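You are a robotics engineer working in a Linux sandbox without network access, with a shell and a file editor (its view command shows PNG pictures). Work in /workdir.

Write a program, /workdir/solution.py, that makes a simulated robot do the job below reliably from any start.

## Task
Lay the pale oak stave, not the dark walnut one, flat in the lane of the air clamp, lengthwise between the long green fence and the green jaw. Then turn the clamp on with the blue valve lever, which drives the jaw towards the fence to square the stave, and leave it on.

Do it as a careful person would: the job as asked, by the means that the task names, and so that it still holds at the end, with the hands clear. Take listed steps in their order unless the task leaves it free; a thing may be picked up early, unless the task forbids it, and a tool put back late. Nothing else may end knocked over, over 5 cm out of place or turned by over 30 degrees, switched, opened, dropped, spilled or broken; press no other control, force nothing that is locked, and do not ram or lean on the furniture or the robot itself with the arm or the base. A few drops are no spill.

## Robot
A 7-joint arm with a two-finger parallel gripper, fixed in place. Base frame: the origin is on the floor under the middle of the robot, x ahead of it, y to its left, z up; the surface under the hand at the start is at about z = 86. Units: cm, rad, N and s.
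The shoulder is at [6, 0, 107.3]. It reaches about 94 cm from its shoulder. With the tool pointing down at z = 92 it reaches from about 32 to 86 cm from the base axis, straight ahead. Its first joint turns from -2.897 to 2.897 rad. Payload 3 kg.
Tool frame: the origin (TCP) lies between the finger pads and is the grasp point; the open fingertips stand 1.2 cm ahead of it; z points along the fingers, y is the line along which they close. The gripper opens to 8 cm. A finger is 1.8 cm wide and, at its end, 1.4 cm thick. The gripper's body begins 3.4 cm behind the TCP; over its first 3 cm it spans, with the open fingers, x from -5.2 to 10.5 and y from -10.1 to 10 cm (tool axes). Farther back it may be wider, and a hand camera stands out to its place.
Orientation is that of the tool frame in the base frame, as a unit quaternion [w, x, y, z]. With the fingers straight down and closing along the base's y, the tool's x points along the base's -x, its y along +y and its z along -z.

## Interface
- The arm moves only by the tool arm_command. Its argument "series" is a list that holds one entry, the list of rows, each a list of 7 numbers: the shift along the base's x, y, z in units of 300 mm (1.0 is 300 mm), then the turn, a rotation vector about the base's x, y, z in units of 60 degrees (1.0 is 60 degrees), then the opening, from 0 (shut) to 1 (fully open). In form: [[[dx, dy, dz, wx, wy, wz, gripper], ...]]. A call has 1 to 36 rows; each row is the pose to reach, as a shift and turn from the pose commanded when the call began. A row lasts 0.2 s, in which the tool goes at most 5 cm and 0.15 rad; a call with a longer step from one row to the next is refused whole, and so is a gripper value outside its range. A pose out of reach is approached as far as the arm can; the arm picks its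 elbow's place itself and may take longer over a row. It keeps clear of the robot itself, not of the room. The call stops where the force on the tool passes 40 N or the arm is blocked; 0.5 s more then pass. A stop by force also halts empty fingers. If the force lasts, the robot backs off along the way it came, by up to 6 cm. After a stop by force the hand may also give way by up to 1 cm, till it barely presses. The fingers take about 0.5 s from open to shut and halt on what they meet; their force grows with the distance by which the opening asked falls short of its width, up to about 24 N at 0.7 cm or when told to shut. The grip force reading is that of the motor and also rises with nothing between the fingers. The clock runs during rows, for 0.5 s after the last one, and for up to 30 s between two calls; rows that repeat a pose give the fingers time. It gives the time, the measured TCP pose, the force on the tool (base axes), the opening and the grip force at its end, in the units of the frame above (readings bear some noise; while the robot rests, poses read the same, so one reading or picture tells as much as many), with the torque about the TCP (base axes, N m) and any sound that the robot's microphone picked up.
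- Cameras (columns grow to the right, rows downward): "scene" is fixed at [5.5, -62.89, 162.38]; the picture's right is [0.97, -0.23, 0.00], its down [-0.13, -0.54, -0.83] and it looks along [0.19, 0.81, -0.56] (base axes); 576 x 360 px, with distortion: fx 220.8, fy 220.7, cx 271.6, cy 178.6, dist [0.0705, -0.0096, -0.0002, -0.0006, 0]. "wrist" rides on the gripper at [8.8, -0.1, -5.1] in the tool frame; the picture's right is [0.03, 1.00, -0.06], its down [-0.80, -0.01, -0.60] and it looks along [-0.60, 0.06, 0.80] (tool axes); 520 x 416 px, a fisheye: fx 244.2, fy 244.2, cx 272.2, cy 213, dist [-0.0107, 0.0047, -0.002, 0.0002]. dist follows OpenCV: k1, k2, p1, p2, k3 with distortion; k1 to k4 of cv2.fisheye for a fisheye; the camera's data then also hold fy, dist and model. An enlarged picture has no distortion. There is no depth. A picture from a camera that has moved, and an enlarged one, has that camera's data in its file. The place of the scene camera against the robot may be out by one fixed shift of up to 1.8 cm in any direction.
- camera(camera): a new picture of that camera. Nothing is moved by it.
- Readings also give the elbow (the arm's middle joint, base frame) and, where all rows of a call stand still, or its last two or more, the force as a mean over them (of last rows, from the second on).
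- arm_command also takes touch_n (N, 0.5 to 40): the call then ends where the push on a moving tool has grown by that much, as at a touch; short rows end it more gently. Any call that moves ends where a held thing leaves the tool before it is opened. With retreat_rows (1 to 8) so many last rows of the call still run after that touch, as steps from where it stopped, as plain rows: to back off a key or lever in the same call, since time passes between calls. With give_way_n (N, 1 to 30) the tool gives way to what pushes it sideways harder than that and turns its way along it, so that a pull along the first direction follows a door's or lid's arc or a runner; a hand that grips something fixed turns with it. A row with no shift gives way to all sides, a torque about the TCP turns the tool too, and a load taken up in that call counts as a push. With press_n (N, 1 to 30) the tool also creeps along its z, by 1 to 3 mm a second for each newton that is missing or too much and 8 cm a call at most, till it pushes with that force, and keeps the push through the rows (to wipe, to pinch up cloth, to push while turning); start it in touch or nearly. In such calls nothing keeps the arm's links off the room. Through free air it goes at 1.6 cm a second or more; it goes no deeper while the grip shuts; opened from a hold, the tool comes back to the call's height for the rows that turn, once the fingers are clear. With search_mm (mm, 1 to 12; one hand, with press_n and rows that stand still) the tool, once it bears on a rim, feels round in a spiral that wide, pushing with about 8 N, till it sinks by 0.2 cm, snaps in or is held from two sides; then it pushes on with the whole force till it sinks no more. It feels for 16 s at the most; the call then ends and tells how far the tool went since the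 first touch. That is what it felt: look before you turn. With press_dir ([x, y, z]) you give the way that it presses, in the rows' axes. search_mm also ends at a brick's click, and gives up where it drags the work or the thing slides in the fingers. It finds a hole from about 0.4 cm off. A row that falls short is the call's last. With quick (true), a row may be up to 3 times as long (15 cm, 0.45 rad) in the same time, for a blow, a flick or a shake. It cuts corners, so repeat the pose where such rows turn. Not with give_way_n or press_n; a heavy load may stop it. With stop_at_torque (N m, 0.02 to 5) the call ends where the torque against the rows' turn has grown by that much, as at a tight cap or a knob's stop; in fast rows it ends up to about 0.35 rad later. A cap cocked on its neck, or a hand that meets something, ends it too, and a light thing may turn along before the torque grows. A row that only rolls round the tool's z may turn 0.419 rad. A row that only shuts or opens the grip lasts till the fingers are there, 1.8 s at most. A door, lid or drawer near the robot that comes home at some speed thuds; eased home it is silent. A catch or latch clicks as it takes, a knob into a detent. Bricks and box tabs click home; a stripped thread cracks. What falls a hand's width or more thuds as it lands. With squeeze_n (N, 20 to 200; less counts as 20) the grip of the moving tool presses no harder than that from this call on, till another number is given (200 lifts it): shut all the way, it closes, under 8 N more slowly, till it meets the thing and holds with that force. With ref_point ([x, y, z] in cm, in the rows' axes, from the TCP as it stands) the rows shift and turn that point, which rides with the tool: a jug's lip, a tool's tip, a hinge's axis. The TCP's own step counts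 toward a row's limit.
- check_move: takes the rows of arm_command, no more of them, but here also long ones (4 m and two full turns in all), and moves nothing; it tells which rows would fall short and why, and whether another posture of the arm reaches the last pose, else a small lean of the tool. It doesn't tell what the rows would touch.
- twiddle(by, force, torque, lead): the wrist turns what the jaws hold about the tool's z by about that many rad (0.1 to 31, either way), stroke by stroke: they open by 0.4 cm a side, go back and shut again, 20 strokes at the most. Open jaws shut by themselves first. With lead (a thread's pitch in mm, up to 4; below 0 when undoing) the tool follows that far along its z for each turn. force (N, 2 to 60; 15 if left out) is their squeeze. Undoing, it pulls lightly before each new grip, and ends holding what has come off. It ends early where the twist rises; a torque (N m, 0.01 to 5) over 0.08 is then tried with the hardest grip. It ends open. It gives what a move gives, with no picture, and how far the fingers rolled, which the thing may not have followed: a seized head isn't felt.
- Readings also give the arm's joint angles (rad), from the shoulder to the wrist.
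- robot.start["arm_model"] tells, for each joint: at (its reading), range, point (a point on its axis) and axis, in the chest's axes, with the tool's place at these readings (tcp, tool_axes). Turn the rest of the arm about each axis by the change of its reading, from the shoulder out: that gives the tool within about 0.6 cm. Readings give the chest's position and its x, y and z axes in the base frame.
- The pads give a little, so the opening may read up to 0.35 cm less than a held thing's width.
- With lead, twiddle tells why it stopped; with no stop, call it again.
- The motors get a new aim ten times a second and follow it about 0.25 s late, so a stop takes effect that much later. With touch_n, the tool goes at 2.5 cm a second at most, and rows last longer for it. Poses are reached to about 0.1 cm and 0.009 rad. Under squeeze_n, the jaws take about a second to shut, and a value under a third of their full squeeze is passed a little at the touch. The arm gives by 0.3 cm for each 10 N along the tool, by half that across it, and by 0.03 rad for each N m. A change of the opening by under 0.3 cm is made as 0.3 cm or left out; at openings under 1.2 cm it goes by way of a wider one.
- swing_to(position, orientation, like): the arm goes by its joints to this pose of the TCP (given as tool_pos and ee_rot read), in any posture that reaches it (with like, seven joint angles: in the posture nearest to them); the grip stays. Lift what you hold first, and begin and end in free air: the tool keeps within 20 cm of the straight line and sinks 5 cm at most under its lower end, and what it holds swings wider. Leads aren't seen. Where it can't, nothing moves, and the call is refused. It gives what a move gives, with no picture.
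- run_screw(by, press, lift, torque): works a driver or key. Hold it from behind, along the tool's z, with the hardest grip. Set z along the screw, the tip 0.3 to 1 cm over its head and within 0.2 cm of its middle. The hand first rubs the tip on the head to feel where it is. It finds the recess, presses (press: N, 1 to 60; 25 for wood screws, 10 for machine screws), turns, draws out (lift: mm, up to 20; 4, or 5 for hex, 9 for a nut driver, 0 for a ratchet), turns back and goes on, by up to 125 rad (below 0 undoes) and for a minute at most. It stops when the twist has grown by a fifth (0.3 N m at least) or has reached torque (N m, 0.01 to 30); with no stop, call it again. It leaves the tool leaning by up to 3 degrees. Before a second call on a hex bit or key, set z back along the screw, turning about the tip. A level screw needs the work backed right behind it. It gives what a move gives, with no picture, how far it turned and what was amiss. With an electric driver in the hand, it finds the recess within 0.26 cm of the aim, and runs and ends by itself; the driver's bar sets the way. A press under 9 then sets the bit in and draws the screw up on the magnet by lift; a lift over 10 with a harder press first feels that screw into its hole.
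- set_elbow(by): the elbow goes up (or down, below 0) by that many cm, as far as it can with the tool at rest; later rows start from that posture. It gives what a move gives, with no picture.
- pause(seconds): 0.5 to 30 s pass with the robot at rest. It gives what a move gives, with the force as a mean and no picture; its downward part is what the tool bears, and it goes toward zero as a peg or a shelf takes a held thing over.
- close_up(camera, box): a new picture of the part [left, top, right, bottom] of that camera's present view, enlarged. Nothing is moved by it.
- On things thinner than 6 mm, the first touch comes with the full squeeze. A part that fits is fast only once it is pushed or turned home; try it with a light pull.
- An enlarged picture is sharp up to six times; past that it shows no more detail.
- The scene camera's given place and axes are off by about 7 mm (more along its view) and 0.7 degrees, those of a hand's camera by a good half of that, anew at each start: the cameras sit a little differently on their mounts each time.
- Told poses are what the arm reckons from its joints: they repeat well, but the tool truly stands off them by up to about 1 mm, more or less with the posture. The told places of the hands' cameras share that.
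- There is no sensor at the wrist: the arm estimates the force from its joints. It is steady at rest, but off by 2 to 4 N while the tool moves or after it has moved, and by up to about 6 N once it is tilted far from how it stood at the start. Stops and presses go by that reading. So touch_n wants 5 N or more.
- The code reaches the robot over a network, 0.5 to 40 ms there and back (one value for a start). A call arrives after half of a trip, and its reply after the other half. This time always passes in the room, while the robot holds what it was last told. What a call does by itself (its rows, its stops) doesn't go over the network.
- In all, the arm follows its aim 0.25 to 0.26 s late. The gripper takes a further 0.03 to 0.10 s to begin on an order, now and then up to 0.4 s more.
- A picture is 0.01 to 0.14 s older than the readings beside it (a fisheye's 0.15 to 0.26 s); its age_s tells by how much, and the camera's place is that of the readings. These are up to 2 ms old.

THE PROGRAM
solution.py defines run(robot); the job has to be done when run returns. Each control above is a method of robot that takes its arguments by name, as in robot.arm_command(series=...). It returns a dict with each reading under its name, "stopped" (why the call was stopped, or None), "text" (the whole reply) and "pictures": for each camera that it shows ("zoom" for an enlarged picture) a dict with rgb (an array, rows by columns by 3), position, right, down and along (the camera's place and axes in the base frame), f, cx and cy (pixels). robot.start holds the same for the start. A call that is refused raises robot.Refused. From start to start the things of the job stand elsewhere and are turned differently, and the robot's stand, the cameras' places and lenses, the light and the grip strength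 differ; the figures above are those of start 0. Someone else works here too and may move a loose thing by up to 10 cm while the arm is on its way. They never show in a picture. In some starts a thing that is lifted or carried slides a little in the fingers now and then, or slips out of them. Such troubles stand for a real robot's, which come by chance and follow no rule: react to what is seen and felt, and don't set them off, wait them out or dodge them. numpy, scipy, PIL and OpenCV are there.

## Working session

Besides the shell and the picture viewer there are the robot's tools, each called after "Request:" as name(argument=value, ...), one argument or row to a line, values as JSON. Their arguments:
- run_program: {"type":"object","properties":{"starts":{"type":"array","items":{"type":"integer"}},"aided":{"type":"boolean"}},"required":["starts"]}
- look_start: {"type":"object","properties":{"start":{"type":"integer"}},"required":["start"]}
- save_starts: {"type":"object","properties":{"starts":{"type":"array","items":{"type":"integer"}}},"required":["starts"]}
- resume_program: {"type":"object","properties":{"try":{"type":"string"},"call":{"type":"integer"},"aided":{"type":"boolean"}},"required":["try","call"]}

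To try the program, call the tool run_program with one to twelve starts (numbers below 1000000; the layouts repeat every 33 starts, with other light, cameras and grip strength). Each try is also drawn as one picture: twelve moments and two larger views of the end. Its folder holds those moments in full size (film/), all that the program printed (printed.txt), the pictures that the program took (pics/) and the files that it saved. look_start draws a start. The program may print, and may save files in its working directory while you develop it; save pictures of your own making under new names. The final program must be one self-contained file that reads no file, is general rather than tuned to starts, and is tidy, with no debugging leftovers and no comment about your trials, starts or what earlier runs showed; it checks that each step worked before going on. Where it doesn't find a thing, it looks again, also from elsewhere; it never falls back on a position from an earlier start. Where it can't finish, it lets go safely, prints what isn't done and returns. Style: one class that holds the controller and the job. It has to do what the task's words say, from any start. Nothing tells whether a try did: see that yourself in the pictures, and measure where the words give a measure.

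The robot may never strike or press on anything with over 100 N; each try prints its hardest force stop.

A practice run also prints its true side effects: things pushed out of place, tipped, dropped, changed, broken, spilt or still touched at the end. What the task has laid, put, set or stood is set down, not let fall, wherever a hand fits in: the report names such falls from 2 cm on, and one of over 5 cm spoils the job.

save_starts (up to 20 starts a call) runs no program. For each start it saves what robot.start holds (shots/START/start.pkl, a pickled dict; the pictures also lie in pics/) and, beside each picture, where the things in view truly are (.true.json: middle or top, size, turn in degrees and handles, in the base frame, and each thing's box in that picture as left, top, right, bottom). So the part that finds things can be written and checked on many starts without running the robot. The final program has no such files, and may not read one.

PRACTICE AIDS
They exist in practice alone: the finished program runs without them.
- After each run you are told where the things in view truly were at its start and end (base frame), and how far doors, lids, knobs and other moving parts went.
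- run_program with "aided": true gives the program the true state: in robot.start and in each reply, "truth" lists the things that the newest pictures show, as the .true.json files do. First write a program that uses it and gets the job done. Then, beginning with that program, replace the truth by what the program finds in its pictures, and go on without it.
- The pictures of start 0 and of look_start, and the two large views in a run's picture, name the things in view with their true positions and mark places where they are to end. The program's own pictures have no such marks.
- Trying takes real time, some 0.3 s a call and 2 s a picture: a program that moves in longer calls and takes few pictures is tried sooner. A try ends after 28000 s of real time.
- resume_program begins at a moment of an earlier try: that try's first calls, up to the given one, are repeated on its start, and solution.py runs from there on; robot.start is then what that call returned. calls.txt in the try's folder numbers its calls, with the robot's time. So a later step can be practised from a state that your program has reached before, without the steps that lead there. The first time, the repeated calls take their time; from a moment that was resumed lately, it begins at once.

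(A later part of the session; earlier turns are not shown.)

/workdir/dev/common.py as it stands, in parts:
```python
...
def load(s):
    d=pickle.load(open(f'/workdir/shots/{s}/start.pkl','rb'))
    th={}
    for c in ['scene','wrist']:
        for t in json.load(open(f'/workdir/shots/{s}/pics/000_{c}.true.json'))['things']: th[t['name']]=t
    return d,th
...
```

Request:
run_program(
  starts=[3025,3026,3027,3028,3030,3032,3033,3035,3036,3043,3031,3040],
)

```text
start 3025: the program ran to its end; ended at 145 s after 71 calls; force stops 0; side effects: none; picture: runs/024_start3025/film.png
truly, at the start (base frame, cm): oak stave middle [72.0, 12.9, 86.7], turned 36.0 degrees; air clamp bed top [72.5, 37.0, 87.2], turned 39.0 degrees; air clamp valve middle [45.8, 53.4, 96.2], turned to 0.0 degrees (shut 0.0, open 90.0)
truly, at the end (base frame, cm): oak stave middle [72.6, 36.8, 88.7], turned 38.0 degrees; air clamp bed top [72.5, 37.0, 87.2], turned 39.0 degrees; air clamp valve middle [39.7, 54.1, 96.2], turned to 90.0 degrees (shut 0.0, open 90.0); air clamp jaw middle [65.7, 45.6, 89.0], slid to 0.0 (shut 0.0, open 11.0)
truly, parts that move: air clamp valve turns from 0 (shut) to 90 (open) degrees: 0 at the start, 0 to 90 on the way, 90 at the end; air clamp jaw slides from 0 (shut) to 110 (open) mm: 0 at the start, 0 to 0 on the way, 0 at the end
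The valve lever stands at 89 degrees.
The stave lies in the lane, -0.0 cm along and -0.2 cm across from its middle.
The valve is on, but the jaw has not moved.

start 3026: the program ran to its end; ended at 171 s after 87 calls; force stops 0; side effects: none; picture: runs/024_start3026/film.png
truly, at the start (base frame, cm): oak stave middle [62.0, 24.3, 87.6], turned 47.0 degrees; air clamp bed top [56.8, 49.3, 88.1], turned 48.0 degrees; air clamp valve middle [27.6, 60.9, 97.1], turned to 0.0 degrees (shut 0.0, open 90.0)
truly, at the end (base frame, cm): oak stave middle [57.0, 49.2, 89.6], turned 48.0 degrees; air clamp bed top [56.8, 49.3, 88.1], turned 48.0 degrees; air clamp valve middle [21.4, 60.6, 97.1], turned to 90.0 degrees (shut 0.0, open 90.0); air clamp jaw middle [48.5, 56.6, 90.0], slid to 0.0 (shut 0.0, open 11.0)
truly, parts that move: air clamp valve turns from 0 (shut) to 90 (open) degrees: 0 at the start, 0 to 90 on the way, 90 at the end; air clamp jaw slides from 0 (shut) to 110 (open) mm: 0 at the start, 0 to 0 on the way, 0 at the end; stave tenons drawer slides from 0 (shut) to 408 (open) mm: 0 at the start, 0 to 0 on the way, 0 at the end
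The carried stave met something; setting it down to grip it afresh.
The valve lever stands at 89 degrees.
The stave lies in the lane, 0.1 cm along and -0.2 cm across from its middle.
The valve is on, but the jaw has not moved.

start 3027: the program ran to its end; ended at 141 s after 70 calls; force stops 0; side effects: none; picture: runs/024_start3027/film.png
truly, at the start (base frame, cm): oak stave middle [62.8, 26.7, 87.5], turned 48.0 degrees; air clamp bed top [62.2, 49.8, 88.0], turned 44.0 degrees; air clamp valve middle [34.1, 63.6, 97.0], turned to 0.0 degrees (shut 0.0, open 90.0)
truly, at the end (base frame, cm): oak stave middle [62.2, 49.8, 89.5], turned 44.0 degrees; air clamp bed top [62.2, 49.8, 88.0], turned 44.0 degrees; air clamp valve middle [27.9, 63.7, 97.0], turned to 90.0 degrees (shut 0.0, open 90.0); air clamp jaw middle [54.6, 57.7, 89.9], slid to 0.0 (shut 0.0, open 11.0)
truly, parts that move: air clamp valve turns from 0 (shut) to 90 (open) degrees: 0 at the start, 0 to 90 on the way, 90 at the end; air clamp jaw slides from 0 (shut) to 110 (open) mm: 0 at the start, 0 to 0 on the way, 0 at the end; stave tenons drawer slides from 0 (shut) to 408 (open) mm: 0 at the start, 0 to 0 on the way, 0 at the end
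The valve lever stands at 89 degrees.
The stave lies in the lane, -0.1 cm along and 0.0 cm across from its middle.
The valve is on, but the jaw has not moved.

start 3028: the program ran to its end; ended at 143 s after 71 calls; force stops 0; side effects: none; picture: runs/024_start3028/film.png
truly, at the start (base frame, cm): oak stave middle [63.1, 21.2, 88.2], turned 41.0 degrees; air clamp bed top [64.6, 43.0, 88.8], turned 39.0 degrees; air clamp valve middle [37.7, 59.1, 97.7], turned to 0.0 degrees (shut 0.0, open 90.0)
truly, at the end (base frame, cm): oak stave middle [64.6, 42.9, 90.2], turned 39.0 degrees; air clamp bed top [64.6, 43.0, 88.8], turned 39.0 degrees; air clamp valve middle [31.5, 59.7, 97.7], turned to 90.0 degrees (shut 0.0, open 90.0); air clamp jaw middle [57.6, 51.5, 90.6], slid to 0.0 (shut 0.0, open 11.0)
truly, parts that move: air clamp valve turns from 0 (shut) to 90 (open) degrees: 0 at the start, 0 to 90 on the way, 90 at the end; air clamp jaw slides from 0 (shut) to 110 (open) mm: 0 at the start, 0 to 0 on the way, 0 at the end
The valve lever stands at 90 degrees.
The stave lies in the lane, -0.0 cm along and -0.1 cm across from its middle.
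The valve is on, but the jaw has not moved.

start 3030: the program ran to its end; ended at 157 s after 80 calls; force stops 0; side effects: none; picture: runs/024_start3030/film.png
truly, at the start (base frame, cm): oak stave middle [68.0, 18.0, 87.0], turned -157.0 degrees; air clamp bed top [67.6, 42.2, 87.5], turned 39.0 degrees; air clamp valve middle [40.8, 58.5, 96.5], turned to 0.0 degrees (shut 0.0, open 90.0)
truly, at the end (base frame, cm): oak stave middle [67.6, 42.2, 89.0], turned -141.0 degrees; air clamp bed top [67.6, 42.2, 87.5], turned 39.0 degrees; air clamp valve middle [34.7, 59.2, 96.5], turned to 90.0 degrees (shut 0.0, open 90.0); air clamp jaw middle [60.7, 50.8, 89.3], slid to 0.0 (shut 0.0, open 11.0)
truly, parts that move: air clamp valve turns from 0 (shut) to 90 (open) degrees: 0 at the start, 0 to 90 on the way, 90 at the end; air clamp jaw slides from 0 (shut) to 110 (open) mm: 0 at the start, 0 to 0 on the way, 0 at the end
The stave is not seen where it was; looking again.
The valve lever stands at 88 degrees.
The stave lies in the lane, -0.0 cm along and -0.0 cm across from its middle.
The valve is on, but the jaw has not moved.

start 3032: the program ran to its end; ended at 147 s after 72 calls; force stops 0; side effects: none; picture: runs/024_start3032/film.png
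truly, at the start (base frame, cm): oak stave middle [64.8, 23.6, 88.4], turned 47.0 degrees; air clamp bed top [62.0, 46.6, 88.9], turned 48.0 degrees; air clamp valve middle [33.1, 58.6, 97.9], turned to 0.0 degrees (shut 0.0, open 90.0)
truly, at the end (base frame, cm): oak stave middle [62.1, 46.6, 90.4], turned 48.0 degrees; air clamp bed top [62.0, 46.6, 88.9], turned 48.0 degrees; air clamp valve middle [26.9, 58.3, 97.9], turned to 90.0 degrees (shut 0.0, open 90.0); air clamp jaw middle [53.9, 54.0, 90.8], slid to 0.0 (shut 0.0, open 11.0)
truly, parts that move: air clamp valve turns from 0 (shut) to 90 (open) degrees: 0 at the start, 0 to 90 on the way, 90 at the end; air clamp jaw slides from 0 (shut) to 110 (open) mm: 0 at the start, 0 to 0 on the way, 0 at the end; stave tenons drawer slides from 0 (shut) to 408 (open) mm: 41.1 at the start, 41.1 to 41.1 on the way, 41.1 at the end
The valve lever stands at 89 degrees.
The stave lies in the lane, -0.0 cm along and -0.1 cm across from its middle.
The valve is on, but the jaw has not moved.

start 3033: the program ran to its end; ended at 153 s after 79 calls; force stops 0; side effects: none; picture: runs/024_start3033/film.png
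truly, at the start (base frame, cm): oak stave middle [61.4, -29.3, 87.2], turned 4.0 degrees; air clamp bed top [76.1, -12.2, 87.7], turned 2.0 degrees; air clamp valve middle [64.5, 16.9, 96.7], turned to 0.0 degrees (shut 0.0, open 90.0)
truly, at the end (base frame, cm): oak stave middle [76.2, -12.2, 89.2], turned 2.0 degrees; air clamp bed top [76.1, -12.2, 87.7], turned 2.0 degrees; air clamp valve middle [59.9, 21.1, 96.7], turned to 90.0 degrees (shut 0.0, open 90.0); air clamp jaw middle [75.7, -1.2, 89.5], slid to 0.0 (shut 0.0, open 11.0)
truly, parts that move: air clamp valve turns from 0 (shut) to 90 (open) degrees: 0 at the start, 0 to 90 on the way, 90 at the end; air clamp jaw slides from 0 (shut) to 110 (open) mm: 0 at the start, 0 to 0 on the way, 0 at the end; stave tenons drawer slides from 0 (shut) to 408 (open) mm: 0 at the start, 0 to 0 on the way, 0 at the end
The stave is not seen where it was; looking again.
The valve lever stands at 89 degrees.
The stave lies in the lane, 0.1 cm along and -0.1 cm across from its middle.
The valve is on, but the jaw has not moved.

start 3035: the program ran to its end; ended at 145 s after 72 calls; force stops 0; side effects: none; picture: runs/024_start3035/film.png
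truly, at the start (base frame, cm): oak stave middle [65.1, 18.2, 87.5], turned 38.0 degrees; air clamp bed top [65.0, 39.8, 88.0], turned 41.0 degrees; air clamp valve middle [37.7, 55.3, 97.0], turned to 0.0 degrees (shut 0.0, open 90.0)
truly, at the end (base frame, cm): oak stave middle [65.1, 39.7, 89.5], turned 40.0 degrees; air clamp bed top [65.0, 39.8, 88.0], turned 41.0 degrees; air clamp valve middle [31.5, 55.8, 97.0], turned to 90.0 degrees (shut 0.0, open 90.0); air clamp jaw middle [57.8, 48.2, 89.9], slid to 0.0 (shut 0.0, open 11.0)
truly, parts that move: air clamp valve turns from 0 (shut) to 90 (open) degrees: 0 at the start, 0 to 90 on the way, 90 at the end; air clamp jaw slides from 0 (shut) to 110 (open) mm: 0 at the start, 0 to 0 on the way, 0 at the end; stave tenons drawer slides from 0 (shut) to 408 (open) mm: 0 at the start, 0 to 0 on the way, 0 at the end
The valve lever stands at 90 degrees.
The stave lies in the lane, 0.0 cm along and -0.1 cm across from its middle.
The valve is on, but the jaw has not moved.

start 3036: the program ran to its end; ended at 146 s after 72 calls; force stops 0; side effects: none; picture: runs/024_start3036/film.png
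truly, at the start (base frame, cm): oak stave middle [65.5, 11.7, 87.4], turned 45.0 degrees; air clamp bed top [65.4, 35.1, 88.0], turned 39.0 degrees; air clamp valve middle [38.6, 51.4, 97.0], turned to 0.0 degrees (shut 0.0, open 90.0)
truly, at the end (base frame, cm): oak stave middle [65.4, 35.1, 89.4], turned 39.0 degrees; air clamp bed top [65.4, 35.1, 88.0], turned 39.0 degrees; air clamp valve middle [32.5, 52.1, 97.0], turned to 90.0 degrees (shut 0.0, open 90.0); air clamp jaw middle [58.5, 43.7, 89.8], slid to 0.0 (shut 0.0, open 11.0)
truly, parts that move: air clamp valve turns from 0 (shut) to 90 (open) degrees: 0 at the start, 0 to 90 on the way, 90 at the end; air clamp jaw slides from 0 (shut) to 110 (open) mm: 0 at the start, 0 to 0 on the way, 0 at the end; stave tenons drawer slides from 0 (shut) to 408 (open) mm: 35.6 at the start, 35.6 to 35.6 on the way, 35.6 at the end
The valve lever stands at 89 degrees.
The stave lies in the lane, 0.0 cm along and -0.0 cm across from its middle.
The valve is on, but the jaw has not moved.

start 3043: the program ran to its end; ended at 177 s after 95 calls; force stops 0; side effects: none; picture: runs/024_start3043/film.png
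truly, at the start (base frame, cm): oak stave middle [64.6, -29.5, 88.1], turned 0.0 degrees; air clamp bed top [78.8, -13.9, 88.6], turned -2.0 degrees; air clamp valve middle [69.2, 16.0, 97.6], turned to 0.0 degrees (shut 0.0, open 90.0)
truly, at the end (base frame, cm): oak stave middle [78.7, -14.0, 90.1], turned -2.0 degrees; air clamp bed top [78.8, -13.9, 88.6], turned -2.0 degrees; air clamp valve middle [65.0, 20.5, 97.6], turned to 90.0 degrees (shut 0.0, open 90.0); air clamp jaw middle [79.2, -2.9, 90.4], slid to 0.0 (shut 0.0, open 11.0)
truly, parts that move: air clamp valve turns from 0 (shut) to 90 (open) degrees: 0 at the start, 0 to 90 on the way, 90 at the end; air clamp jaw slides from 0 (shut) to 110 (open) mm: 0 at the start, 0 to 0 on the way, 0 at the end
The stave left the fingers; picking it up again.
The stave left the fingers; picking it up again.
The valve lever stands at 89 degrees.
The stave lies in the lane, -0.0 cm along and -0.1 cm across from its middle.
The valve is on, but the jaw has not moved.

start 3031: the program ran to its end; ended at 131 s after 62 calls; force stops 0; side effects: none; picture: runs/024_start3031/film.png
truly, at the start (base frame, cm): oak stave middle [66.4, 22.1, 88.3], turned 46.0 degrees; air clamp bed top [58.1, 48.4, 88.8], turned 49.0 degrees; air clamp valve middle [28.9, 59.8, 97.8], turned to 0.0 degrees (shut 0.0, open 90.0)
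truly, at the end (base frame, cm): oak stave middle [58.2, 48.3, 90.3], turned 49.0 degrees; air clamp bed top [58.1, 48.4, 88.8], turned 49.0 degrees; air clamp valve middle [22.7, 59.4, 97.8], turned to 90.0 degrees (shut 0.0, open 90.0); air clamp jaw middle [49.8, 55.6, 90.6], slid to 0.0 (shut 0.0, open 11.0)
truly, parts that move: air clamp valve turns from 0 (shut) to 90 (open) degrees: 0 at the start, 0 to 90 on the way, 90 at the end; air clamp jaw slides from 0 (shut) to 110 (open) mm: 0 at the start, 0 to 0 on the way, 0 at the end
The valve lever stands at 89 degrees.
The stave lies in the lane, -0.1 cm along and -0.1 cm across from its middle.
The valve is on, but the jaw has not moved.

start 3040: the program ran to its end; ended at 204 s after 110 calls; force stops 0; side effects: none; picture: runs/024_start3040/film.png
truly, at the start (base frame, cm): oak stave middle [68.8, 14.6, 86.9], turned 47.0 degrees; air clamp bed top [65.7, 40.7, 87.4], turned 43.0 degrees; air clamp valve middle [37.7, 54.8, 96.4], turned to 0.0 degrees (shut 0.0, open 90.0)
truly, at the end (base frame, cm): oak stave middle [65.7, 40.6, 88.9], turned 43.0 degrees; air clamp bed top [65.7, 40.7, 87.4], turned 43.0 degrees; air clamp valve middle [31.5, 55.0, 96.4], turned to 90.0 degrees (shut 0.0, open 90.0); air clamp jaw middle [58.1, 48.7, 89.3], slid to 0.0 (shut 0.0, open 11.0)
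truly, parts that move: air clamp valve turns from 0 (shut) to 90 (open) degrees: 0 at the start, 0 to 90 on the way, 90 at the end; air clamp jaw slides from 0 (shut) to 110 (open) mm: 0 at the start, 0 to 0 on the way, 0 at the end; stave tenons drawer slides from 0 (shut) to 408 (open) mm: 0 at the start, 0 to 0 on the way, 0 at the end
The stave is not seen where it was; looking again.
The carried stave met something; setting it down to grip it afresh.
The carried stave met something; setting it down to grip it afresh.
The valve lever stands at 90 degrees.
The stave lies in the lane, -0.1 cm along and -0.1 cm across from its middle.
The valve is on, but the jaw has not moved.
```

```bash
cd /workdir && cat dev/job.py dev/wrap.py > solution.py
```

```text
(no output)
```

Request:
run_program(
  starts=[3026,3040,3043],
)

```text
start 3026: the program ran to its end; ended at 160 s after 84 calls; force stops 0; side effects: none; picture: runs/025_start3026/film.png
truly, at the start (base frame, cm): oak stave middle [62.0, 24.3, 87.6], turned 47.0 degrees; air clamp bed top [56.8, 49.3, 88.1], turned 48.0 degrees; air clamp valve middle [27.6, 60.9, 97.1], turned to 0.0 degrees (shut 0.0, open 90.0)
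truly, at the end (base frame, cm): oak stave middle [56.4, 48.7, 89.6], turned 48.0 degrees; air clamp bed top [56.8, 49.3, 88.1], turned 48.0 degrees; air clamp valve middle [21.4, 60.6, 97.1], turned to 90.0 degrees (shut 0.0, open 90.0); air clamp jaw middle [48.5, 56.6, 90.0], slid to 0.0 (shut 0.0, open 11.0)
truly, parts that move: air clamp valve turns from 0 (shut) to 90 (open) degrees: 0 at the start, 0 to 90 on the way, 90 at the end; air clamp jaw slides from 0 (shut) to 110 (open) mm: 0 at the start, 0 to 0 on the way, 0 at the end; stave tenons drawer slides from 0 (shut) to 408 (open) mm: 0 at the start, 0 to 0 on the way, 0 at the end
The stave left the fingers; picking it up again.
The valve lever stands at 90 degrees.
The stave lies in the lane, -0.7 cm along and -0.1 cm across from its middle.
The valve is on, but the jaw has not moved.

start 3040: the program ran to its end; ended at 146 s after 72 calls; force stops 0; side effects: none; picture: runs/025_start3040/film.png
truly, at the start (base frame, cm): oak stave middle [68.8, 14.6, 86.9], turned 47.0 degrees; air clamp bed top [65.7, 40.7, 87.4], turned 43.0 degrees; air clamp valve middle [37.7, 54.8, 96.4], turned to 0.0 degrees (shut 0.0, open 90.0)
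truly, at the end (base frame, cm): oak stave middle [65.7, 40.6, 88.9], turned 44.0 degrees; air clamp bed top [65.7, 40.7, 87.4], turned 43.0 degrees; air clamp valve middle [31.5, 55.0, 96.4], turned to 90.0 degrees (shut 0.0, open 90.0); air clamp jaw middle [58.1, 48.7, 89.3], slid to 0.0 (shut 0.0, open 11.0)
truly, parts that move: air clamp valve turns from 0 (shut) to 90 (open) degrees: 0 at the start, 0 to 90 on the way, 90 at the end; air clamp jaw slides from 0 (shut) to 110 (open) mm: 0 at the start, 0 to 0 on the way, 0 at the end; stave tenons drawer slides from 0 (shut) to 408 (open) mm: 0 at the start, 0 to 0 on the way, 0 at the end
The valve lever stands at 89 degrees.
The stave lies in the lane, -0.1 cm along and -0.0 cm across from its middle.
The valve is on, but the jaw has not moved.

start 3043: the program ran to its end; ended at 142 s after 71 calls; force stops 0; side effects: none; picture: runs/025_start3043/film.png
truly, at the start (base frame, cm): oak stave middle [64.6, -29.5, 88.1], turned 0.0 degrees; air clamp bed top [78.8, -13.9, 88.6], turned -2.0 degrees; air clamp valve middle [69.2, 16.0, 97.6], turned to 0.0 degrees (shut 0.0, open 90.0)
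truly, at the end (base frame, cm): oak stave middle [78.8, -13.9, 90.1], turned -2.0 degrees; air clamp bed top [78.8, -13.9, 88.6], turned -2.0 degrees; air clamp valve middle [65.0, 20.5, 97.6], turned to 90.0 degrees (shut 0.0, open 90.0); air clamp jaw middle [79.2, -2.9, 90.4], slid to 0.0 (shut 0.0, open 11.0)
truly, parts that move: air clamp valve turns from 0 (shut) to 90 (open) degrees: 0 at the start, 0 to 90 on the way, 90 at the end; air clamp jaw slides from 0 (shut) to 110 (open) mm: 0 at the start, 0 to 0 on the way, 0 at the end
The valve lever stands at 89 degrees.
The stave lies in the lane, 0.0 cm along and -0.1 cm across from its middle.
The valve is on, but the jaw has not moved.
```

```bash
cd /workdir && cp dev/job.py solution.py; for s in 3026 3040 3043; do echo == $s; grep -vE "align|match_stave" runs/025_start$s/log.txt | awk -F'[][]' '$2>58 && $2<175' | cut -c1-210; done
```

```text
== 3026
[58.6]   send 4 {} op 1.0 -> True (-29.07 -21.03 9.00 | -0.1 0.2 0.2) F [-0.1 -0.3  0.4] gap 8.0 0.0 None 
[61.6]   send 12 {'touch_n': 7.0} op 1.0 -> True (-28.90 -21.12 4.05 | -0.1 -0.1 -0.2) F [-0.2  1.1  0.5] gap 8.0 0.0 None 
[61.6] look 8 (-28.90 -21.12 4.05 | -0.1 -0.1 -0.2)
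[62.6] still_there => True 
[62.6] hover => True 
[65.2]   send 10 {'touch_n': 7.0} op 1.0 -> True (-28.90 -21.12 -0.38 | -0.1 -0.1 -0.2) F [-0.2  1.9  0.9] gap 8.0 0.0 None 
[66.9]   send 5 {} op 0.0 -> True (-28.90 -21.10 -0.38 | -0.1 -0.1 -0.0) F [-0.3  1.6  0.9] gap 6.01 23.0 None 
[66.9] take => True 
[69.2]   send 9 {} op 0.0 -> True (-28.94 -21.10 3.13 | -0.1 -0.1 -0.0) F [-0.6  1.4 -2.4] gap 6.01 23.0 None 
[70.5]   send 20 {'touch_n': 11.0} op 0.0 -> False (-30.79 -20.84 3.16 | -0.1 -0.3 -0.1) F [1.  1.  0.5] gap 0.0 18.3 stopped in row 5: the held thing left the tool; the commanded pose is now the measured one 
[70.5] set_down => False 
[70.5] carry => False 
[72.2]   send 6 {} op 0.0 -> True (-30.83 -20.85 13.01 | -0.1 -0.2 -0.1) F [-0.6  1.   0.3] gap 0.0 17.5 None 
[73.5]   send 4 {} op 1.0 -> True (-33.82 -20.88 20.03 | 0.0 17.2 -0.4) F [1.  0.8 0.9] gap 7.97 0.1 None 
[73.5] look 9 (-33.82 -20.88 20.03 | 0.0 17.2 -0.4)
[74.6] spot_stave => (-29.65 -21.03 -0.50 | -0.4 0.0 0.0) base (52.80 13.10 87.65 | 47.9 0.0 0.0)
[74.6] plan_grip => ['(-29.65 -21.03 -0.40 | -0.4 0.0 0.0)', True] 
[76.2]   send 4 {} op 1.0 -> True (-29.69 -21.00 9.01 | -0.5 0.1 0.4) F [0.5 0.5 1.1] gap 7.97 0.1 None 
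[79.1]   send 12 {'touch_n': 7.0} op 1.0 -> True (-29.63 -21.05 3.95 | -0.5 -0.1 -0.0) F [1.  1.1 0.2] gap 7.97 0.0 None 
[79.1] look 10 (-29.63 -21.05 3.95 | -0.5 -0.1 -0.0)
[80.1] still_there => True 
[80.1] hover => True 
[82.7]   send 10 {'touch_n': 7.0} op 1.0 -> True (-29.59 -21.07 -0.42 | -0.5 -0.3 0.0) F [0.3 1.2 1. ] gap 7.97 0.0 None 
[84.5]   send 5 {} op 0.0 -> True (-29.60 -21.05 -0.42 | -0.5 -0.3 0.0) F [0.2 1.3 0.3] gap 6.01 23.2 None 
[84.5] take => True 
[86.8]   send 9 {} op 0.0 -> True (-29.63 -21.03 3.05 | -0.5 -0.3 0.0) F [-1.   0.8 -2.7] gap 6.01 23.3 None 
[90.9]   send 18 {'touch_n': 11.0} op 0.0 -> True (-37.93 -20.00 3.04 | 0.0 -0.2 0.1) F [ 0.7  0.3 -2.4] gap 6.01 23.3 None 
[97.7]   send 31 {'touch_n': 11.0} op 0.0 -> True (-37.93 -5.02 3.09 | 0.1 -0.2 0.1) F [ 0.6  0.4 -2.8] gap 6.01 22.7 None 
[101.6]   send 17 {'touch_n': 11.0} op 0.0 -> True (-31.94 -0.01 3.04 | 0.0 -0.3 0.0) F [ 0.5  0.  -2.4] gap 6.01 23.3 None 
[109.4]   send 36 {'touch_n': 11.0} op 0.0 -> True (-13.98 0.02 3.06 | 0.0 -0.3 0.0) F [ 1.   1.3 -2.7] gap 6.01 22.6 None 
[115.7]   send 29 {'touch_n': 11.0} op 0.0 -> True (0.02 -0.01 3.04 | 0.0 -0.2 0.1) F [0.6 0.4 0.1] gap 5.98 22.9 None 
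[117.5]   send 30 {'touch_n': 11.0} op 0.0 -> False (-0.00 0.00 3.03 | 0.0 -0.3 0.0) F [-1.5  1.2  0.4] gap 5.98 22.3 stopped in row 6: the force on the tool changed by as much as was asked; the commanded pose 
[117.5] set_down => True 
[117.5] carry => True 
[119.2]   send 5 {} op 1.0 -> True (0.01 0.00 3.04 | 0.1 -0.3 0.0) F [-0.5  0.9 -0.2] gap 8.0 0.1 None 
[121.0]   send 6 {} op 1.0 -> True (0.06 0.01 13.01 | 0.1 -0.3 0.0) F [1.3 1.1 0.3] gap 8.0 0.1 None 
[122.3]   send 4 {} op 1.0 -> True (-7.91 -0.03 20.05 | 0.1 17.2 0.2) F [0.3 1.2 0.3] gap 8.0 0.1 None 
[122.3] look 11 (-7.91 -0.03 20.05 | 0.1 17.2 0.2)
[123.3] spot_stave => (-0.72 -0.08 1.50 | -0.2 0.0 0.0) base (56.43 48.63 89.65 | 48.1 0.0 0.0)
[126.9]   send 14 {} op 1.0 -> True (-24.07 27.02 19.90 | 90.3 0.2 -0.2) F [1.  0.4 0.5] gap 8.0 0.0 None 
[126.9] look 12 (-24.07 27.02 19.90 | 90.3 0.2 -0.2)
[128.0] read_lever => 0.015 
[130.2]   send 8 {} op 1.0 -> True (-8.95 5.94 23.94 | 89.8 0.1 -0.0) F [ 0.1  1.8 -0.2] gap 8.0 0.0 None 
[133.7]   send 9 {} op 0.0 -> True (-6.63 26.83 12.85 | 90.3 -14.3 0.1) F [0.2 1.1 0.9] gap 0.0 14.9 None 
[136.0]   send 9 {'touch_n': 7.0} op 0.0 -> True (-6.57 26.74 9.36 | 89.8 -14.3 0.1) F [ 0.3 -0.2  1.1] gap 0.0 15.3 None 
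[143.2]   send 33 {} op 0.0 -> True (-12.38 35.89 9.38 | 89.2 -14.4 -0.6) F [18.6  7.6 -2.4] gap 0.0 14.9 None 
[144.1]   send 2 {} op 0.0 -> True (-12.55 35.93 9.39 | 89.4 -14.4 -0.5) F [19.4  6.5 -1.3] gap 0.0 15.1 None 
[145.1]   send 2 {} op 0.0 -> True (-12.75 35.95 9.38 | 89.5 -14.5 -0.4) F [19.2  7.9 -2.9] gap 0.0 15.2 None 
[146.0]   send 2 {} op 0.0 -> True (-12.95 35.98 9.40 | 89.5 -14.5 -0.4) F [19.9  7.9 -1.2] gap 0.0 15.1 None 
[146.9]   send 2 {} op 0.0 -> True (-13.09 36.00 9.40 | 89.5 -14.5 -0.4) F [20.7  8.4 -1.4] gap 0.0 15.3 None 
[147.9]   send 2 {} op 0.0 -> True (-13.12 35.99 9.41 | 89.4 -14.4 -0.7) F [25.8 10.6 -2.2] gap 0.0 15.8 None 
[149.4]   send 5 {} op 0.0 -> True (-12.06 35.68 9.37 | 89.4 -14.4 -0.5) F [-0.3  0.4  1. ] gap 0.0 16.0 None 
[151.0]   send 5 {} op 0.0 -> True (-12.05 35.63 16.99 | 89.4 -14.4 -0.5) F [-0.3  0.8  0.9] gap 0.0 15.6 None 
[152.5]   send 5 {} op 0.0 -> True (-23.99 26.93 19.99 | 89.6 -0.1 0.0) F [0.4 0.3 0.2] gap 0.0 15.3 None 
[152.5] look 13 (-23.99 26.93 19.99 | 89.6 -0.1 0.0)
[153.5] read_lever => 1.564 
[155.3]   send 6 {} op 1.0 -> True (-30.03 12.05 25.95 | 90.4 0.2 -0.2) F [1.1 1.  1.9] gap 8.0 0.0 None 
[158.5]   send 13 {} op 1.0 -> True (-25.97 -0.05 30.04 | -0.4 0.2 0.2) F [0.7 1.2 0.1] gap 8.0 0.1 None 
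[158.5] look 14 (-25.97 -0.05 30.04 | -0.4 0.2 0.2)
[159.5] spot_stave => (-0.71 -0.14 1.50 | -0.2 0.0 0.0) base (56.48 48.60 89.65 | 48.1 0.0 0.0)
[159.5] jaw_travel => -0.011 
== 3040
[58.2] spot_stave => (-29.03 -20.95 -0.50 | -0.1 0.0 0.0) base (58.96 5.43 86.95 | 43.1 0.0 0.0)
[58.2] plan_grip => ['(-29.03 -20.95 -0.40 | -0.1 0.0 0.0)', True] 
[59.8]   send 4 {} op 1.0 -> True (-29.06 -21.06 9.02 | -0.3 0.1 -0.2) F [-0.1  0.1 -0.5] gap 7.98 0.1 None 
[62.7]   send 12 {'touch_n': 7.0} op 1.0 -> True (-29.05 -20.93 3.95 | -0.3 0.1 -0.2) F [0.2 0.1 1. ] gap 7.98 0.1 None 
[62.7] look 8 (-29.05 -20.93 3.95 | -0.3 0.1 -0.2)
[63.7] still_there => True 
[63.7] hover => True 
[66.2]   send 10 {'touch_n': 7.0} op 1.0 -> True (-29.05 -20.93 -0.47 | -0.3 0.1 -0.2) F [0.5 0.4 0.1] gap 7.98 0.1 None 
[68.1]   send 5 {} op 0.0 -> True (-29.05 -20.91 -0.47 | -0.3 0.0 -0.1) F [0.7 0.  0.1] gap 6.0 34.0 None 
[68.1] take => True 
[70.4]   send 9 {} op 0.0 -> True (-29.05 -20.88 3.01 | -0.2 0.0 -0.1) F [ 0.7  0.3 -3.8] gap 6.0 33.4 None 
[74.9]   send 20 {'touch_n': 11.0} op 0.0 -> True (-38.02 -19.91 3.06 | 0.3 0.0 -0.1) F [ 1.9  1.  -3.9] gap 6.0 33.8 None 
[81.7]   send 31 {'touch_n': 11.0} op 0.0 -> True (-38.00 -4.96 3.08 | 0.3 0.0 -0.1) F [ 0.8 -1.2 -3.4] gap 6.0 34.2 None 
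[85.5]   send 17 {'touch_n': 11.0} op 0.0 -> True (-32.01 0.06 3.08 | 0.3 0.0 -0.1) F [ 0.1 -0.1 -4.4] gap 6.0 33.6 None 
[93.2]   send 36 {'touch_n': 11.0} op 0.0 -> True (-14.01 0.03 3.03 | 0.3 0.0 -0.1) F [ 0.4 -0.7 -4. ] gap 6.0 34.0 None 
[99.6]   send 29 {'touch_n': 11.0} op 0.0 -> True (-0.03 0.03 3.03 | 0.2 0.1 -0.1) F [ 0.6 -0.7 -4.3] gap 6.0 34.1 None 
[103.2]   send 30 {'touch_n': 11.0} op 0.0 -> False (0.03 0.03 1.53 | 0.2 0.0 -0.1) F [ 0.1 -0.1 -3.3] gap 6.0 33.6 stopped in row 15: the force on the tool changed by as much as was asked; the commanded pose n
[103.2] set_down => True 
[103.2] carry => True 
[104.9]   send 5 {} op 1.0 -> True (0.03 0.03 1.52 | 0.2 0.0 -0.1) F [ 0.4 -0.1 -0.7] gap 8.02 0.1 None 
[106.8]   send 7 {} op 1.0 -> True (-0.02 0.04 13.02 | 0.2 0.0 -0.1) F [-0.4 -0.2 -0.1] gap 8.02 0.1 None 
[108.1]   send 4 {} op 1.0 -> True (-8.04 0.01 19.99 | -0.3 17.1 -0.2) F [0.3 0.6 0.1] gap 8.02 0.1 None 
[108.1] look 9 (-8.04 0.01 19.99 | -0.3 17.1 -0.2)
[109.1] spot_stave => (0.03 0.05 1.50 | 0.1 0.0 0.0) base (65.73 40.64 88.95 | 43.3 0.0 0.0)
[112.6]   send 14 {} op 1.0 -> True (-24.03 27.05 19.98 | 90.2 0.0 0.1) F [ 1.3 -0.  -1.4] gap 8.02 0.0 None 
[112.6] look 10 (-24.03 27.05 19.98 | 90.2 0.0 0.1)
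[113.6] read_lever => 0.02 
[115.8]   send 8 {} op 1.0 -> True (-8.96 5.97 24.02 | 90.1 -0.0 0.3) F [ 0.9 -0.5 -1. ] gap 8.02 0.1 None 
[120.5]   send 9 {} op 0.0 -> True (-6.52 26.82 12.86 | 90.1 -14.3 -0.2) F [ 0.5  0.7 -1. ] gap 0.0 25.1 None 
[122.8]   send 9 {'touch_n': 7.0} op 0.0 -> True (-6.60 26.90 9.36 | 90.1 -14.3 -0.2) F [ 0.4 -0.5  0.1] gap 0.0 25.7 None 
[130.0]   send 33 {} op 0.0 -> True (-12.42 35.78 9.40 | 89.5 -14.3 -0.6) F [17.8 -0.1 -3.8] gap 0.0 25.5 None 
[130.9]   send 2 {} op 0.0 -> True (-12.63 35.80 9.40 | 89.6 -14.4 -0.6) F [17.9  0.2 -3.6] gap 0.0 25.2 None 
[131.8]   send 2 {} op 0.0 -> True (-12.78 35.84 9.40 | 89.8 -14.4 -0.6) F [18.8  2.8 -4. ] gap 0.0 25.1 None 
[132.7]   send 2 {} op 0.0 -> True (-12.98 35.88 9.42 | 89.8 -14.5 -0.7) F [19.5  2.9 -4.1] gap 0.0 25.3 None 
[133.6]   send 2 {} op 0.0 -> True (-13.07 35.90 9.41 | 89.8 -14.4 -0.8) F [23.8  4.9 -5.1] gap 0.0 25.0 None 
[134.5]   send 2 {} op 0.0 -> True (-13.10 35.89 9.41 | 89.8 -14.5 -1.0) F [30.   6.1 -6.3] gap 0.0 25.2 None 
[136.0]   send 5 {} op 0.0 -> True (-12.22 35.70 9.42 | 89.9 -14.4 -0.6) F [-1.1 -0.2 -0.8] gap 0.0 25.8 None 
[137.5]   send 5 {} op 0.0 -> True (-12.30 35.68 16.98 | 89.9 -14.4 -0.6) F [-0.5 -0.4 -0.9] gap 0.0 25.2 None 
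[139.0]   send 5 {} op 0.0 -> True (-24.08 27.06 20.04 | 90.0 -0.2 -0.1) F [ 0.8  0.7 -0.9] gap 0.0 25.1 None 
[139.0] look 11 (-24.08 27.06 20.04 | 90.0 -0.2 -0.1)
[140.0] read_lever => 1.56 
[141.7]   send 6 {} op 1.0 -> True (-29.98 11.96 25.98 | 90.0 0.2 0.2) F [2.4 0.6 0.4] gap 8.02 0.0 None 
[144.8]   send 13 {} op 1.0 -> True (-25.99 0.05 29.95 | -0.1 -0.3 -0.2) F [ 0.6  0.7 -0.7] gap 8.02 0.1 None 
[144.8] look 12 (-25.99 0.05 29.95 | -0.1 -0.3 -0.2)
[145.8] spot_stave => (-0.05 -0.05 1.50 | 0.1 0.0 0.0) base (65.74 40.51 88.95 | 43.3 0.0 0.0)
[145.8] jaw_travel => 0.039 
== 3043
[60.6]   send 11 {'touch_n': 7.0} op 1.0 -> True (-28.81 -20.95 4.02 | 0.1 0.1 -0.3) F [ 0.1 -0.7  1.8] gap 7.98 0.0 None 
[60.6] look 8 (-28.81 -20.95 4.02 | 0.1 0.1 -0.3)
[61.6] still_there => True 
[61.6] hover => True 
[64.2]   send 10 {'touch_n': 7.0} op 1.0 -> True (-28.85 -21.04 -0.42 | 0.1 0.1 -0.3) F [-1.1  0.1  0.8] gap 7.98 0.0 None 
[65.9]   send 5 {} op 0.0 -> True (-28.85 -21.02 -0.42 | 0.2 0.1 -0.1) F [-1.9  0.9  2.2] gap 6.01 22.1 None 
[65.9] take => True 
[68.2]   send 9 {} op 0.0 -> True (-28.85 -20.96 3.11 | 0.2 0.1 -0.1) F [ 0.7 -0.2 -4.5] gap 6.01 21.8 None 
[72.7]   send 20 {'touch_n': 11.0} op 0.0 -> True (-37.91 -19.97 3.08 | 0.2 0.1 -0.2) F [ 1.3 -0.4 -3.7] gap 6.01 21.9 None 
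[79.5]   send 31 {'touch_n': 11.0} op 0.0 -> True (-37.93 -4.97 3.04 | 0.2 0.1 -0.1) F [-1.5 -2.1 -3.7] gap 6.01 21.9 None 
[83.4]   send 17 {'touch_n': 11.0} op 0.0 -> True (-32.03 0.04 3.05 | 0.2 0.1 -0.1) F [-1.7 -1.2 -3.5] gap 6.01 22.1 None 
[91.1]   send 36 {'touch_n': 11.0} op 0.0 -> True (-14.16 0.04 3.07 | 0.2 0.1 -0.1) F [-2.  -0.8 -3.1] gap 6.01 22.1 None 
[97.6]   send 30 {'touch_n': 11.0} op 0.0 -> True (0.06 0.05 3.08 | 0.2 0.1 -0.1) F [-1.7 -0.9 -3.1] gap 6.01 22.1 None 
[101.3]   send 30 {'touch_n': 11.0} op 0.0 -> False (0.16 0.01 1.55 | 0.2 -0.0 -0.1) F [-1.8 -1.2 -1.5] gap 6.01 21.7 stopped in row 16: the force on the tool changed by as much as was asked; the commanded pose
[101.3] set_down => True 
[101.3] carry => True 
[103.0]   send 5 {} op 1.0 -> True (0.15 0.02 1.55 | 0.2 -0.0 -0.1) F [-1.1 -1.2  0.6] gap 8.01 0.0 None 
[105.0]   send 7 {} op 1.0 -> True (0.04 0.05 12.97 | 0.2 -0.0 -0.1) F [ 0.2 -0.6 -0.8] gap 8.01 0.0 None 
[106.3]   send 4 {} op 1.0 -> True (-8.07 0.05 20.02 | 0.3 17.2 0.1) F [ 0.3  0.2 -0.6] gap 8.01 0.1 None 
[106.3] look 9 (-8.07 0.05 20.02 | 0.3 17.2 0.1)
[107.3] spot_stave => (0.04 -0.02 1.50 | 0.1 0.0 0.0) base (78.82 -13.97 90.09 | -2.0 0.0 0.0)
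[110.8]   send 14 {} op 1.0 -> True (-24.00 27.01 19.94 | 89.7 0.2 -0.1) F [ 0.  -0.9  0.6] gap 8.01 0.1 None 
[110.8] look 10 (-24.00 27.01 19.94 | 89.7 0.2 -0.1)
[111.8] read_lever => 0.024 
[114.0]   send 8 {} op 1.0 -> True (-9.03 5.97 24.02 | 89.9 0.1 0.1) F [-0.5 -0.2 -0.4] gap 8.01 0.2 None 
[118.1]   send 9 {} op 0.0 -> True (-6.54 26.84 12.82 | 89.8 -14.5 -0.0) F [0.4 0.7 1.3] gap 0.0 16.1 None 
[120.2]   send 8 {'touch_n': 7.0} op 0.0 -> True (-6.52 26.89 9.36 | 90.3 -14.5 -0.0) F [-0.4  0.1  2.4] gap 0.0 15.7 None 
[127.3]   send 33 {} op 0.0 -> True (-12.50 35.80 9.39 | 89.8 -14.5 -0.5) F [15.3  0.4 -2.4] gap 0.0 16.2 None 
[128.3]   send 2 {} op 0.0 -> True (-12.68 35.84 9.38 | 89.8 -14.5 -0.5) F [15.7  1.1 -2.6] gap 0.0 16.0 None 
[129.2]   send 2 {} op 0.0 -> True (-12.88 35.87 9.38 | 89.8 -14.5 -0.5) F [16.1  1.9 -2.4] gap 0.0 16.2 None 
[130.1]   send 2 {} op 0.0 -> True (-13.00 35.88 9.40 | 89.9 -14.6 -0.6) F [19.2  3.  -2.3] gap 0.0 16.2 None 
[131.0]   send 2 {} op 0.0 -> True (-13.04 35.87 9.40 | 89.9 -14.6 -0.7) F [25.4  4.4 -3.3] gap 0.0 16.1 None 
[132.6]   send 5 {} op 0.0 -> True (-12.06 35.61 9.41 | 89.9 -14.5 -0.4) F [-2.2 -0.3  0.5] gap 0.0 17.2 None 
[134.1]   send 5 {} op 0.0 -> True (-12.05 35.66 17.05 | 89.9 -14.5 -0.4) F [-0.1 -0.1 -0.6] gap 0.0 16.9 None 
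[135.6]   send 5 {} op 0.0 -> True (-24.02 27.04 20.02 | 89.9 -0.1 -0.2) F [ 0.5 -0.3  0.3] gap 0.0 16.8 None 
[135.6] look 11 (-24.02 27.04 20.02 | 89.9 -0.1 -0.2)
[136.6] read_lever => 1.556 
[138.3]   send 6 {} op 1.0 -> True (-29.99 11.96 26.02 | 90.3 -0.1 0.2) F [ 0.6  0.8 -1.2] gap 8.01 0.0 None 
[141.5]   send 13 {} op 1.0 -> True (-25.98 0.05 29.97 | -0.2 0.1 -0.0) F [-0.7  0.2  0.2] gap 8.01 0.1 None 
[141.5] look 12 (-25.98 0.05 29.97 | -0.2 0.1 -0.0)
[142.5] spot_stave => (0.03 -0.05 1.50 | 0.0 0.0 0.0) base (78.81 -14.00 90.09 | -2.1 0.0 0.0)
[142.5] jaw_travel => 0.025 
```

```bash
cd /workdir && for s in 3026 3040; do echo == $s; awk '$2>55 && $2<175' runs/024_start$s/calls.txt | tr '\n' ';' | sed 's/arm_command/arm/g'; echo; ls runs/024_start$s/film | tr '\n' ' '; echo; done; python3 - <<'E'
import json,glob,numpy as np
for s,c,a in ((3026,(56.8,49.3,88.1),48),(3040,(65.7,40.7,87.4),43)):
    a=np.radians(a); R=np.array([[np.cos(a),np.sin(a),0],[-np.sin(a),np.cos(a),0],[0,0,1]])
    for f in sorted(glob.glob(f'runs/024_start{s}/pics/*wrist.json')):
        d=json.load(open(f)); print(s,f[-14:],(R@(np.array(d['position'])-c)).round(1), d.get('time_s'))
E
```

```text
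== 3026
30 55.9 s arm;31 57.0 s pause;32 57.0 s camera;33 58.6 s arm;34 61.5 s arm;35 62.5 s pause;36 62.6 s camera;37 65.1 s arm;38 66.8 s arm;39 69.2 s arm;40 73.7 s arm;41 80.7 s arm;42 82.3 s arm;43 83.4 s arm;44 86.9 s arm;45 88.7 s arm;46 90.6 s arm;47 92.0 s arm;48 93.0 s pause;49 93.0 s camera;50 94.6 s arm;51 97.3 s arm;52 98.4 s pause;53 98.4 s camera;54 101.0 s arm;55 102.7 s arm;56 105.0 s arm;57 108.8 s arm;58 116.5 s arm;59 123.0 s arm;60 126.9 s arm;61 128.6 s arm;62 130.6 s arm;63 131.9 s arm;64 132.9 s pause;65 133.0 s camera;66 136.6 s arm;67 137.6 s pause;68 137.6 s camera;69 140.5 s arm;70 141.8 s swing_to;71 144.9 s arm;72 147.0 s arm;73 154.2 s arm;74 155.1 s arm;75 156.1 s arm;76 157.0 s arm;77 157.9 s arm;78 158.9 s arm;79 160.4 s arm;80 161.9 s arm;81 163.5 s arm;82 164.5 s pause;83 164.5 s camera;84 166.3 s arm;85 169.4 s arm;86 170.5 s pause;87 170.5 s camera;
00_0s.png 01_14s.png 02_35s.png 03_51s.png 04_62s.png 05_74s.png 06_92s.png 07_103s.png 08_117s.png 09_131s.png 10_154s.png 11_171s.png 
== 3040
29 55.7 s arm;30 57.0 s arm;31 58.0 s pause;32 58.0 s camera;33 59.6 s arm;34 62.5 s arm;35 63.5 s pause;36 63.5 s camera;37 65.2 s arm;38 66.5 s arm;39 67.5 s pause;40 67.5 s camera;41 69.3 s arm;42 72.2 s arm;43 73.2 s pause;44 73.2 s camera;45 75.7 s arm;46 77.6 s arm;47 79.9 s arm;48 84.6 s arm;49 91.5 s arm;50 93.1 s arm;51 94.4 s arm;52 97.9 s arm;53 99.6 s arm;54 101.5 s arm;55 102.8 s arm;56 103.8 s pause;57 103.8 s camera;58 105.4 s arm;59 108.3 s arm;60 109.3 s pause;61 109.3 s camera;62 111.8 s arm;63 113.5 s arm;64 115.8 s arm;65 117.3 s arm;66 118.6 s arm;67 121.8 s arm;68 123.5 s arm;69 125.4 s arm;70 126.7 s arm;71 127.7 s pause;72 127.8 s camera;73 129.3 s arm;74 132.2 s arm;75 133.2 s pause;76 133.2 s camera;77 135.8 s arm;78 137.4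 s arm;79 139.8 s arm;80 143.3 s arm;81 151.0 s arm;82 157.5 s arm;83 161.2 s arm;84 162.9 s arm;85 164.8 s arm;86 166.1 s arm;87 167.1 s pause;88 167.1 s camera;89 170.6 s arm;90 171.6 s pause;91 171.6 s camera;92 173.8 s arm;
00_0s.png 01_14s.png 02_35s.png 03_51s.png 04_68s.png 05_80s.png 06_104s.png 07_116s.png 08_140s.png 09_161s.png 10_191s.png 11_204s.png 
3026 000_wrist.json [-40.6  -6.   40. ] None
3026 005_wrist.json [-32.6   2.8  37.2] None
3026 008_wrist.json [-19.7 -13.8  27.3] None
3026 012_wrist.json [-19.6  13.1  27.2] None
3026 021_wrist.json [-24.3  17.2  25.1] None
3026 025_wrist.json [-25.4 -20.   27.8] None
3026 030_wrist.json [-33.5 -20.2   9.2] None
3026 040_wrist.json [-39.4 -21.1  27.7] None
3026 045_wrist.json [-38.3 -21.2   9.2] None
3026 063_wrist.json [-41.6  -4.2  27.8] None
3026 068_wrist.json [-47.3  -4.1   9.2] None
3026 085_wrist.json [-15.7  -0.1  27.8] None
3026 089_wrist.json [-24.2  17.3  25.1] None
3026 107_wrist.json [-24.3  17.3  25.3] None
3026 111_wrist.json [-35.5  -0.3  35.2] None
3040 000_wrist.json [-46.   43.5  47.5] None
3040 005_wrist.json [-34.    3.3  37.9] None
3040 008_wrist.json [-19.1 -13.4  27.4] None
3040 012_wrist.json [-19.8  13.   27.2] None
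3040 021_wrist.json [-23.7  17.7  25.2] None
3040 025_wrist.json [-25.2 -20.7  27.8] None
3040 030_wrist.json [-33.6 -22.6   9.3] None
3040 040_wrist.json [-39.2 -21.5  27.7] None
3040 045_wrist.json [-38.1 -21.6   9.4] None
3040 050_wrist.json [-39.2 -21.6  27.8] None
3040 055_wrist.json [-41.6 -28.1   9.3] None
3040 072_wrist.json [-41.2  -4.7  27.8] None
3040 077_wrist.json [-47.1  -4.7   9.3] None
3040 090_wrist.json [-41.3  -4.   27.8] None
3040 095_wrist.json [-47.1  -3.9   9.2] None
3040 110_wrist.json [-15.2  -0.5  27.8] None
3040 114_wrist.json [-23.8  17.7  25.3] None
3040 131_wrist.json [-23.7  17.6  25.2] None
3040 136_wrist.json [-35.1  -0.7  35.4] None
```

View /workdir/runs/024_start3040/film.png

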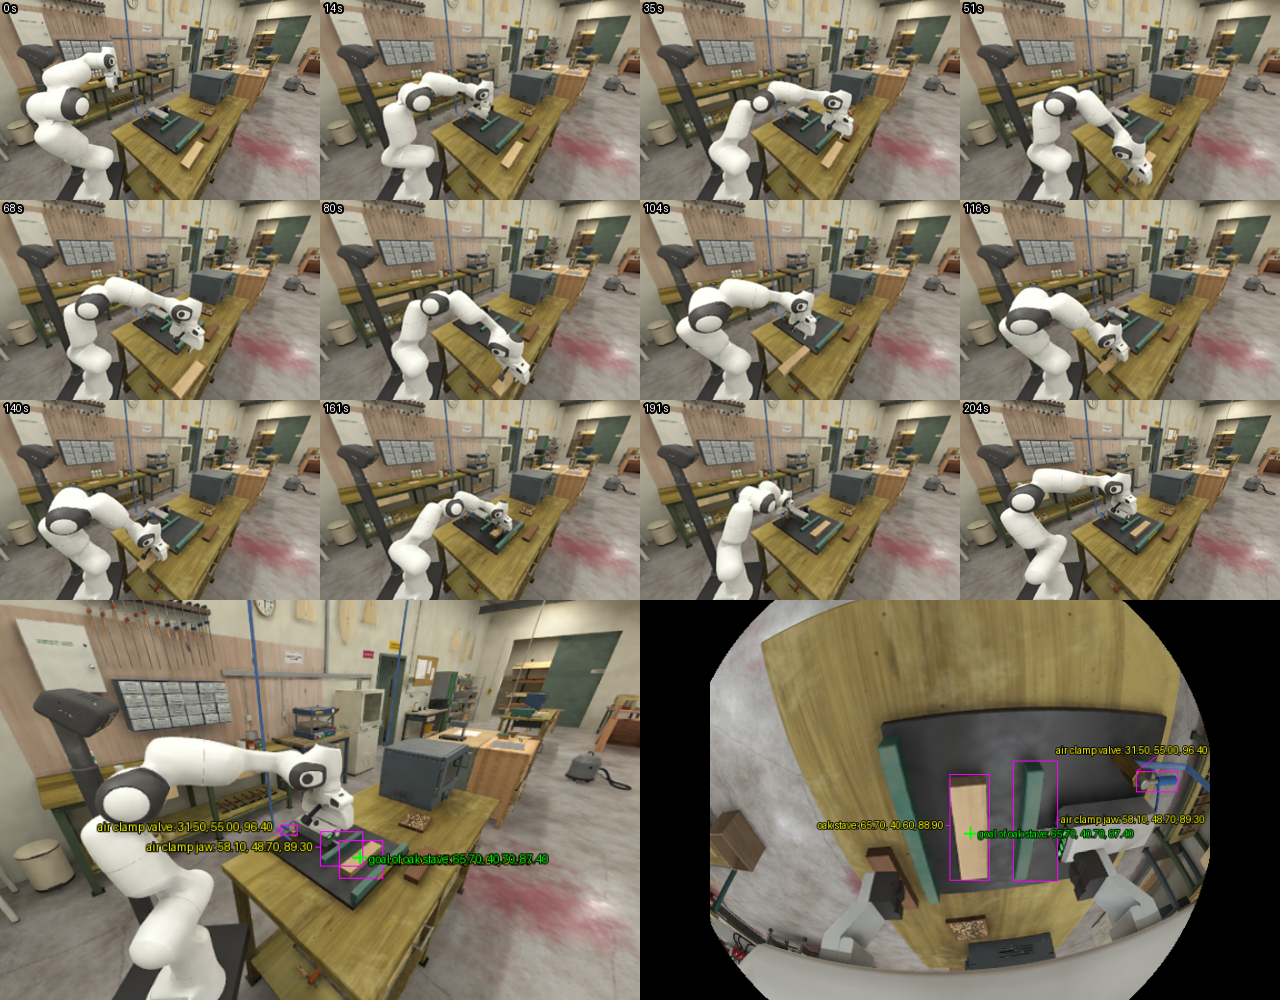

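```bash
cd /workdir && cat > solution.py <<'E'
import numpy as np
def run(robot):
    s = robot.start
    print(s["t"], s["tool_pos"], s["finger_gap"], s["finger_force"], s["force"], s["torque"])
    for cam in ("wrist", "scene"):
        r = robot.camera(camera=cam)
    for t in r["truth"]:
        if t["name"] in ("oak stave", "air clamp bed"): print({k: v for k, v in t.items() if k != "box"})
        if t["name"] == "oak stave": b = t["box"]
    cx, cy = (b[0] + b[2]) // 2, (b[1] + b[3]) // 2
    robot.close_up(camera="scene", box=[cx - 48, cy - 30, cx + 48, cy + 30])
E
```

```text
(no output)
```

Request:
resume_program(
  try="024_start3040",
  call=49,
  aided=true,
)

```text
start 3040: the program crashed; ended at 92 s after 2 calls; force stops 0; side effects: stave a is still touched; picture: runs/026_start3040/film.png
truly, at the start (base frame, cm): oak stave middle [68.8, 14.6, 86.9], turned 47.0 degrees; air clamp bed top [65.7, 40.7, 87.4], turned 43.0 degrees; air clamp valve middle [37.7, 54.8, 96.4], turned to 0.0 degrees (shut 0.0, open 90.0)
truly, at the end (base frame, cm): oak stave middle [41.5, 10.8, 88.6], turned 42.0 degrees; air clamp bed top [65.7, 40.7, 87.4], turned 43.0 degrees; air clamp valve middle [37.7, 54.8, 96.4], turned to 0.0 degrees (shut 0.0, open 90.0); air clamp jaw middle [58.1, 48.7, 89.3], slid to 0.0 (shut 0.0, open 11.0); stave tenons drawer middle [71.9, 32.7, 67.0], slid to 0.0 (shut 0.0, open 40.8)
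truly, parts that move: air clamp valve turns from 0 (shut) to 90 (open) degrees: 0 at the start, 0 to 0 on the way, 0 at the end; air clamp jaw slides from 0 (shut) to 110 (open) mm: 0 at the start, 0 to 0 on the way, 0 at the end; stave tenons drawer slides from 0 (shut) to 408 (open) mm: 0 at the start, 0 to 0 on the way, 0 at the end
91.5 [41.52, 10.84, 90.59] 6.0 34.3 [0.5, 0.1, -4.2] [0.15, -0.08, -0.12]
{'name': 'oak stave', 'centre': [41.5, 10.8, 88.6], 'size': [26.0, 6.0, 3.0], 'yaw': 42.0, 'tilt': 0, 'foot_top_z': [87.1, 90.1]}
Traceback (most recent call last):
  File "solution.py", line 9, in run
    if t["name"] == "oak stave": b = t["box"]
                                     ~^^^^^^^
KeyError: 'box'
```

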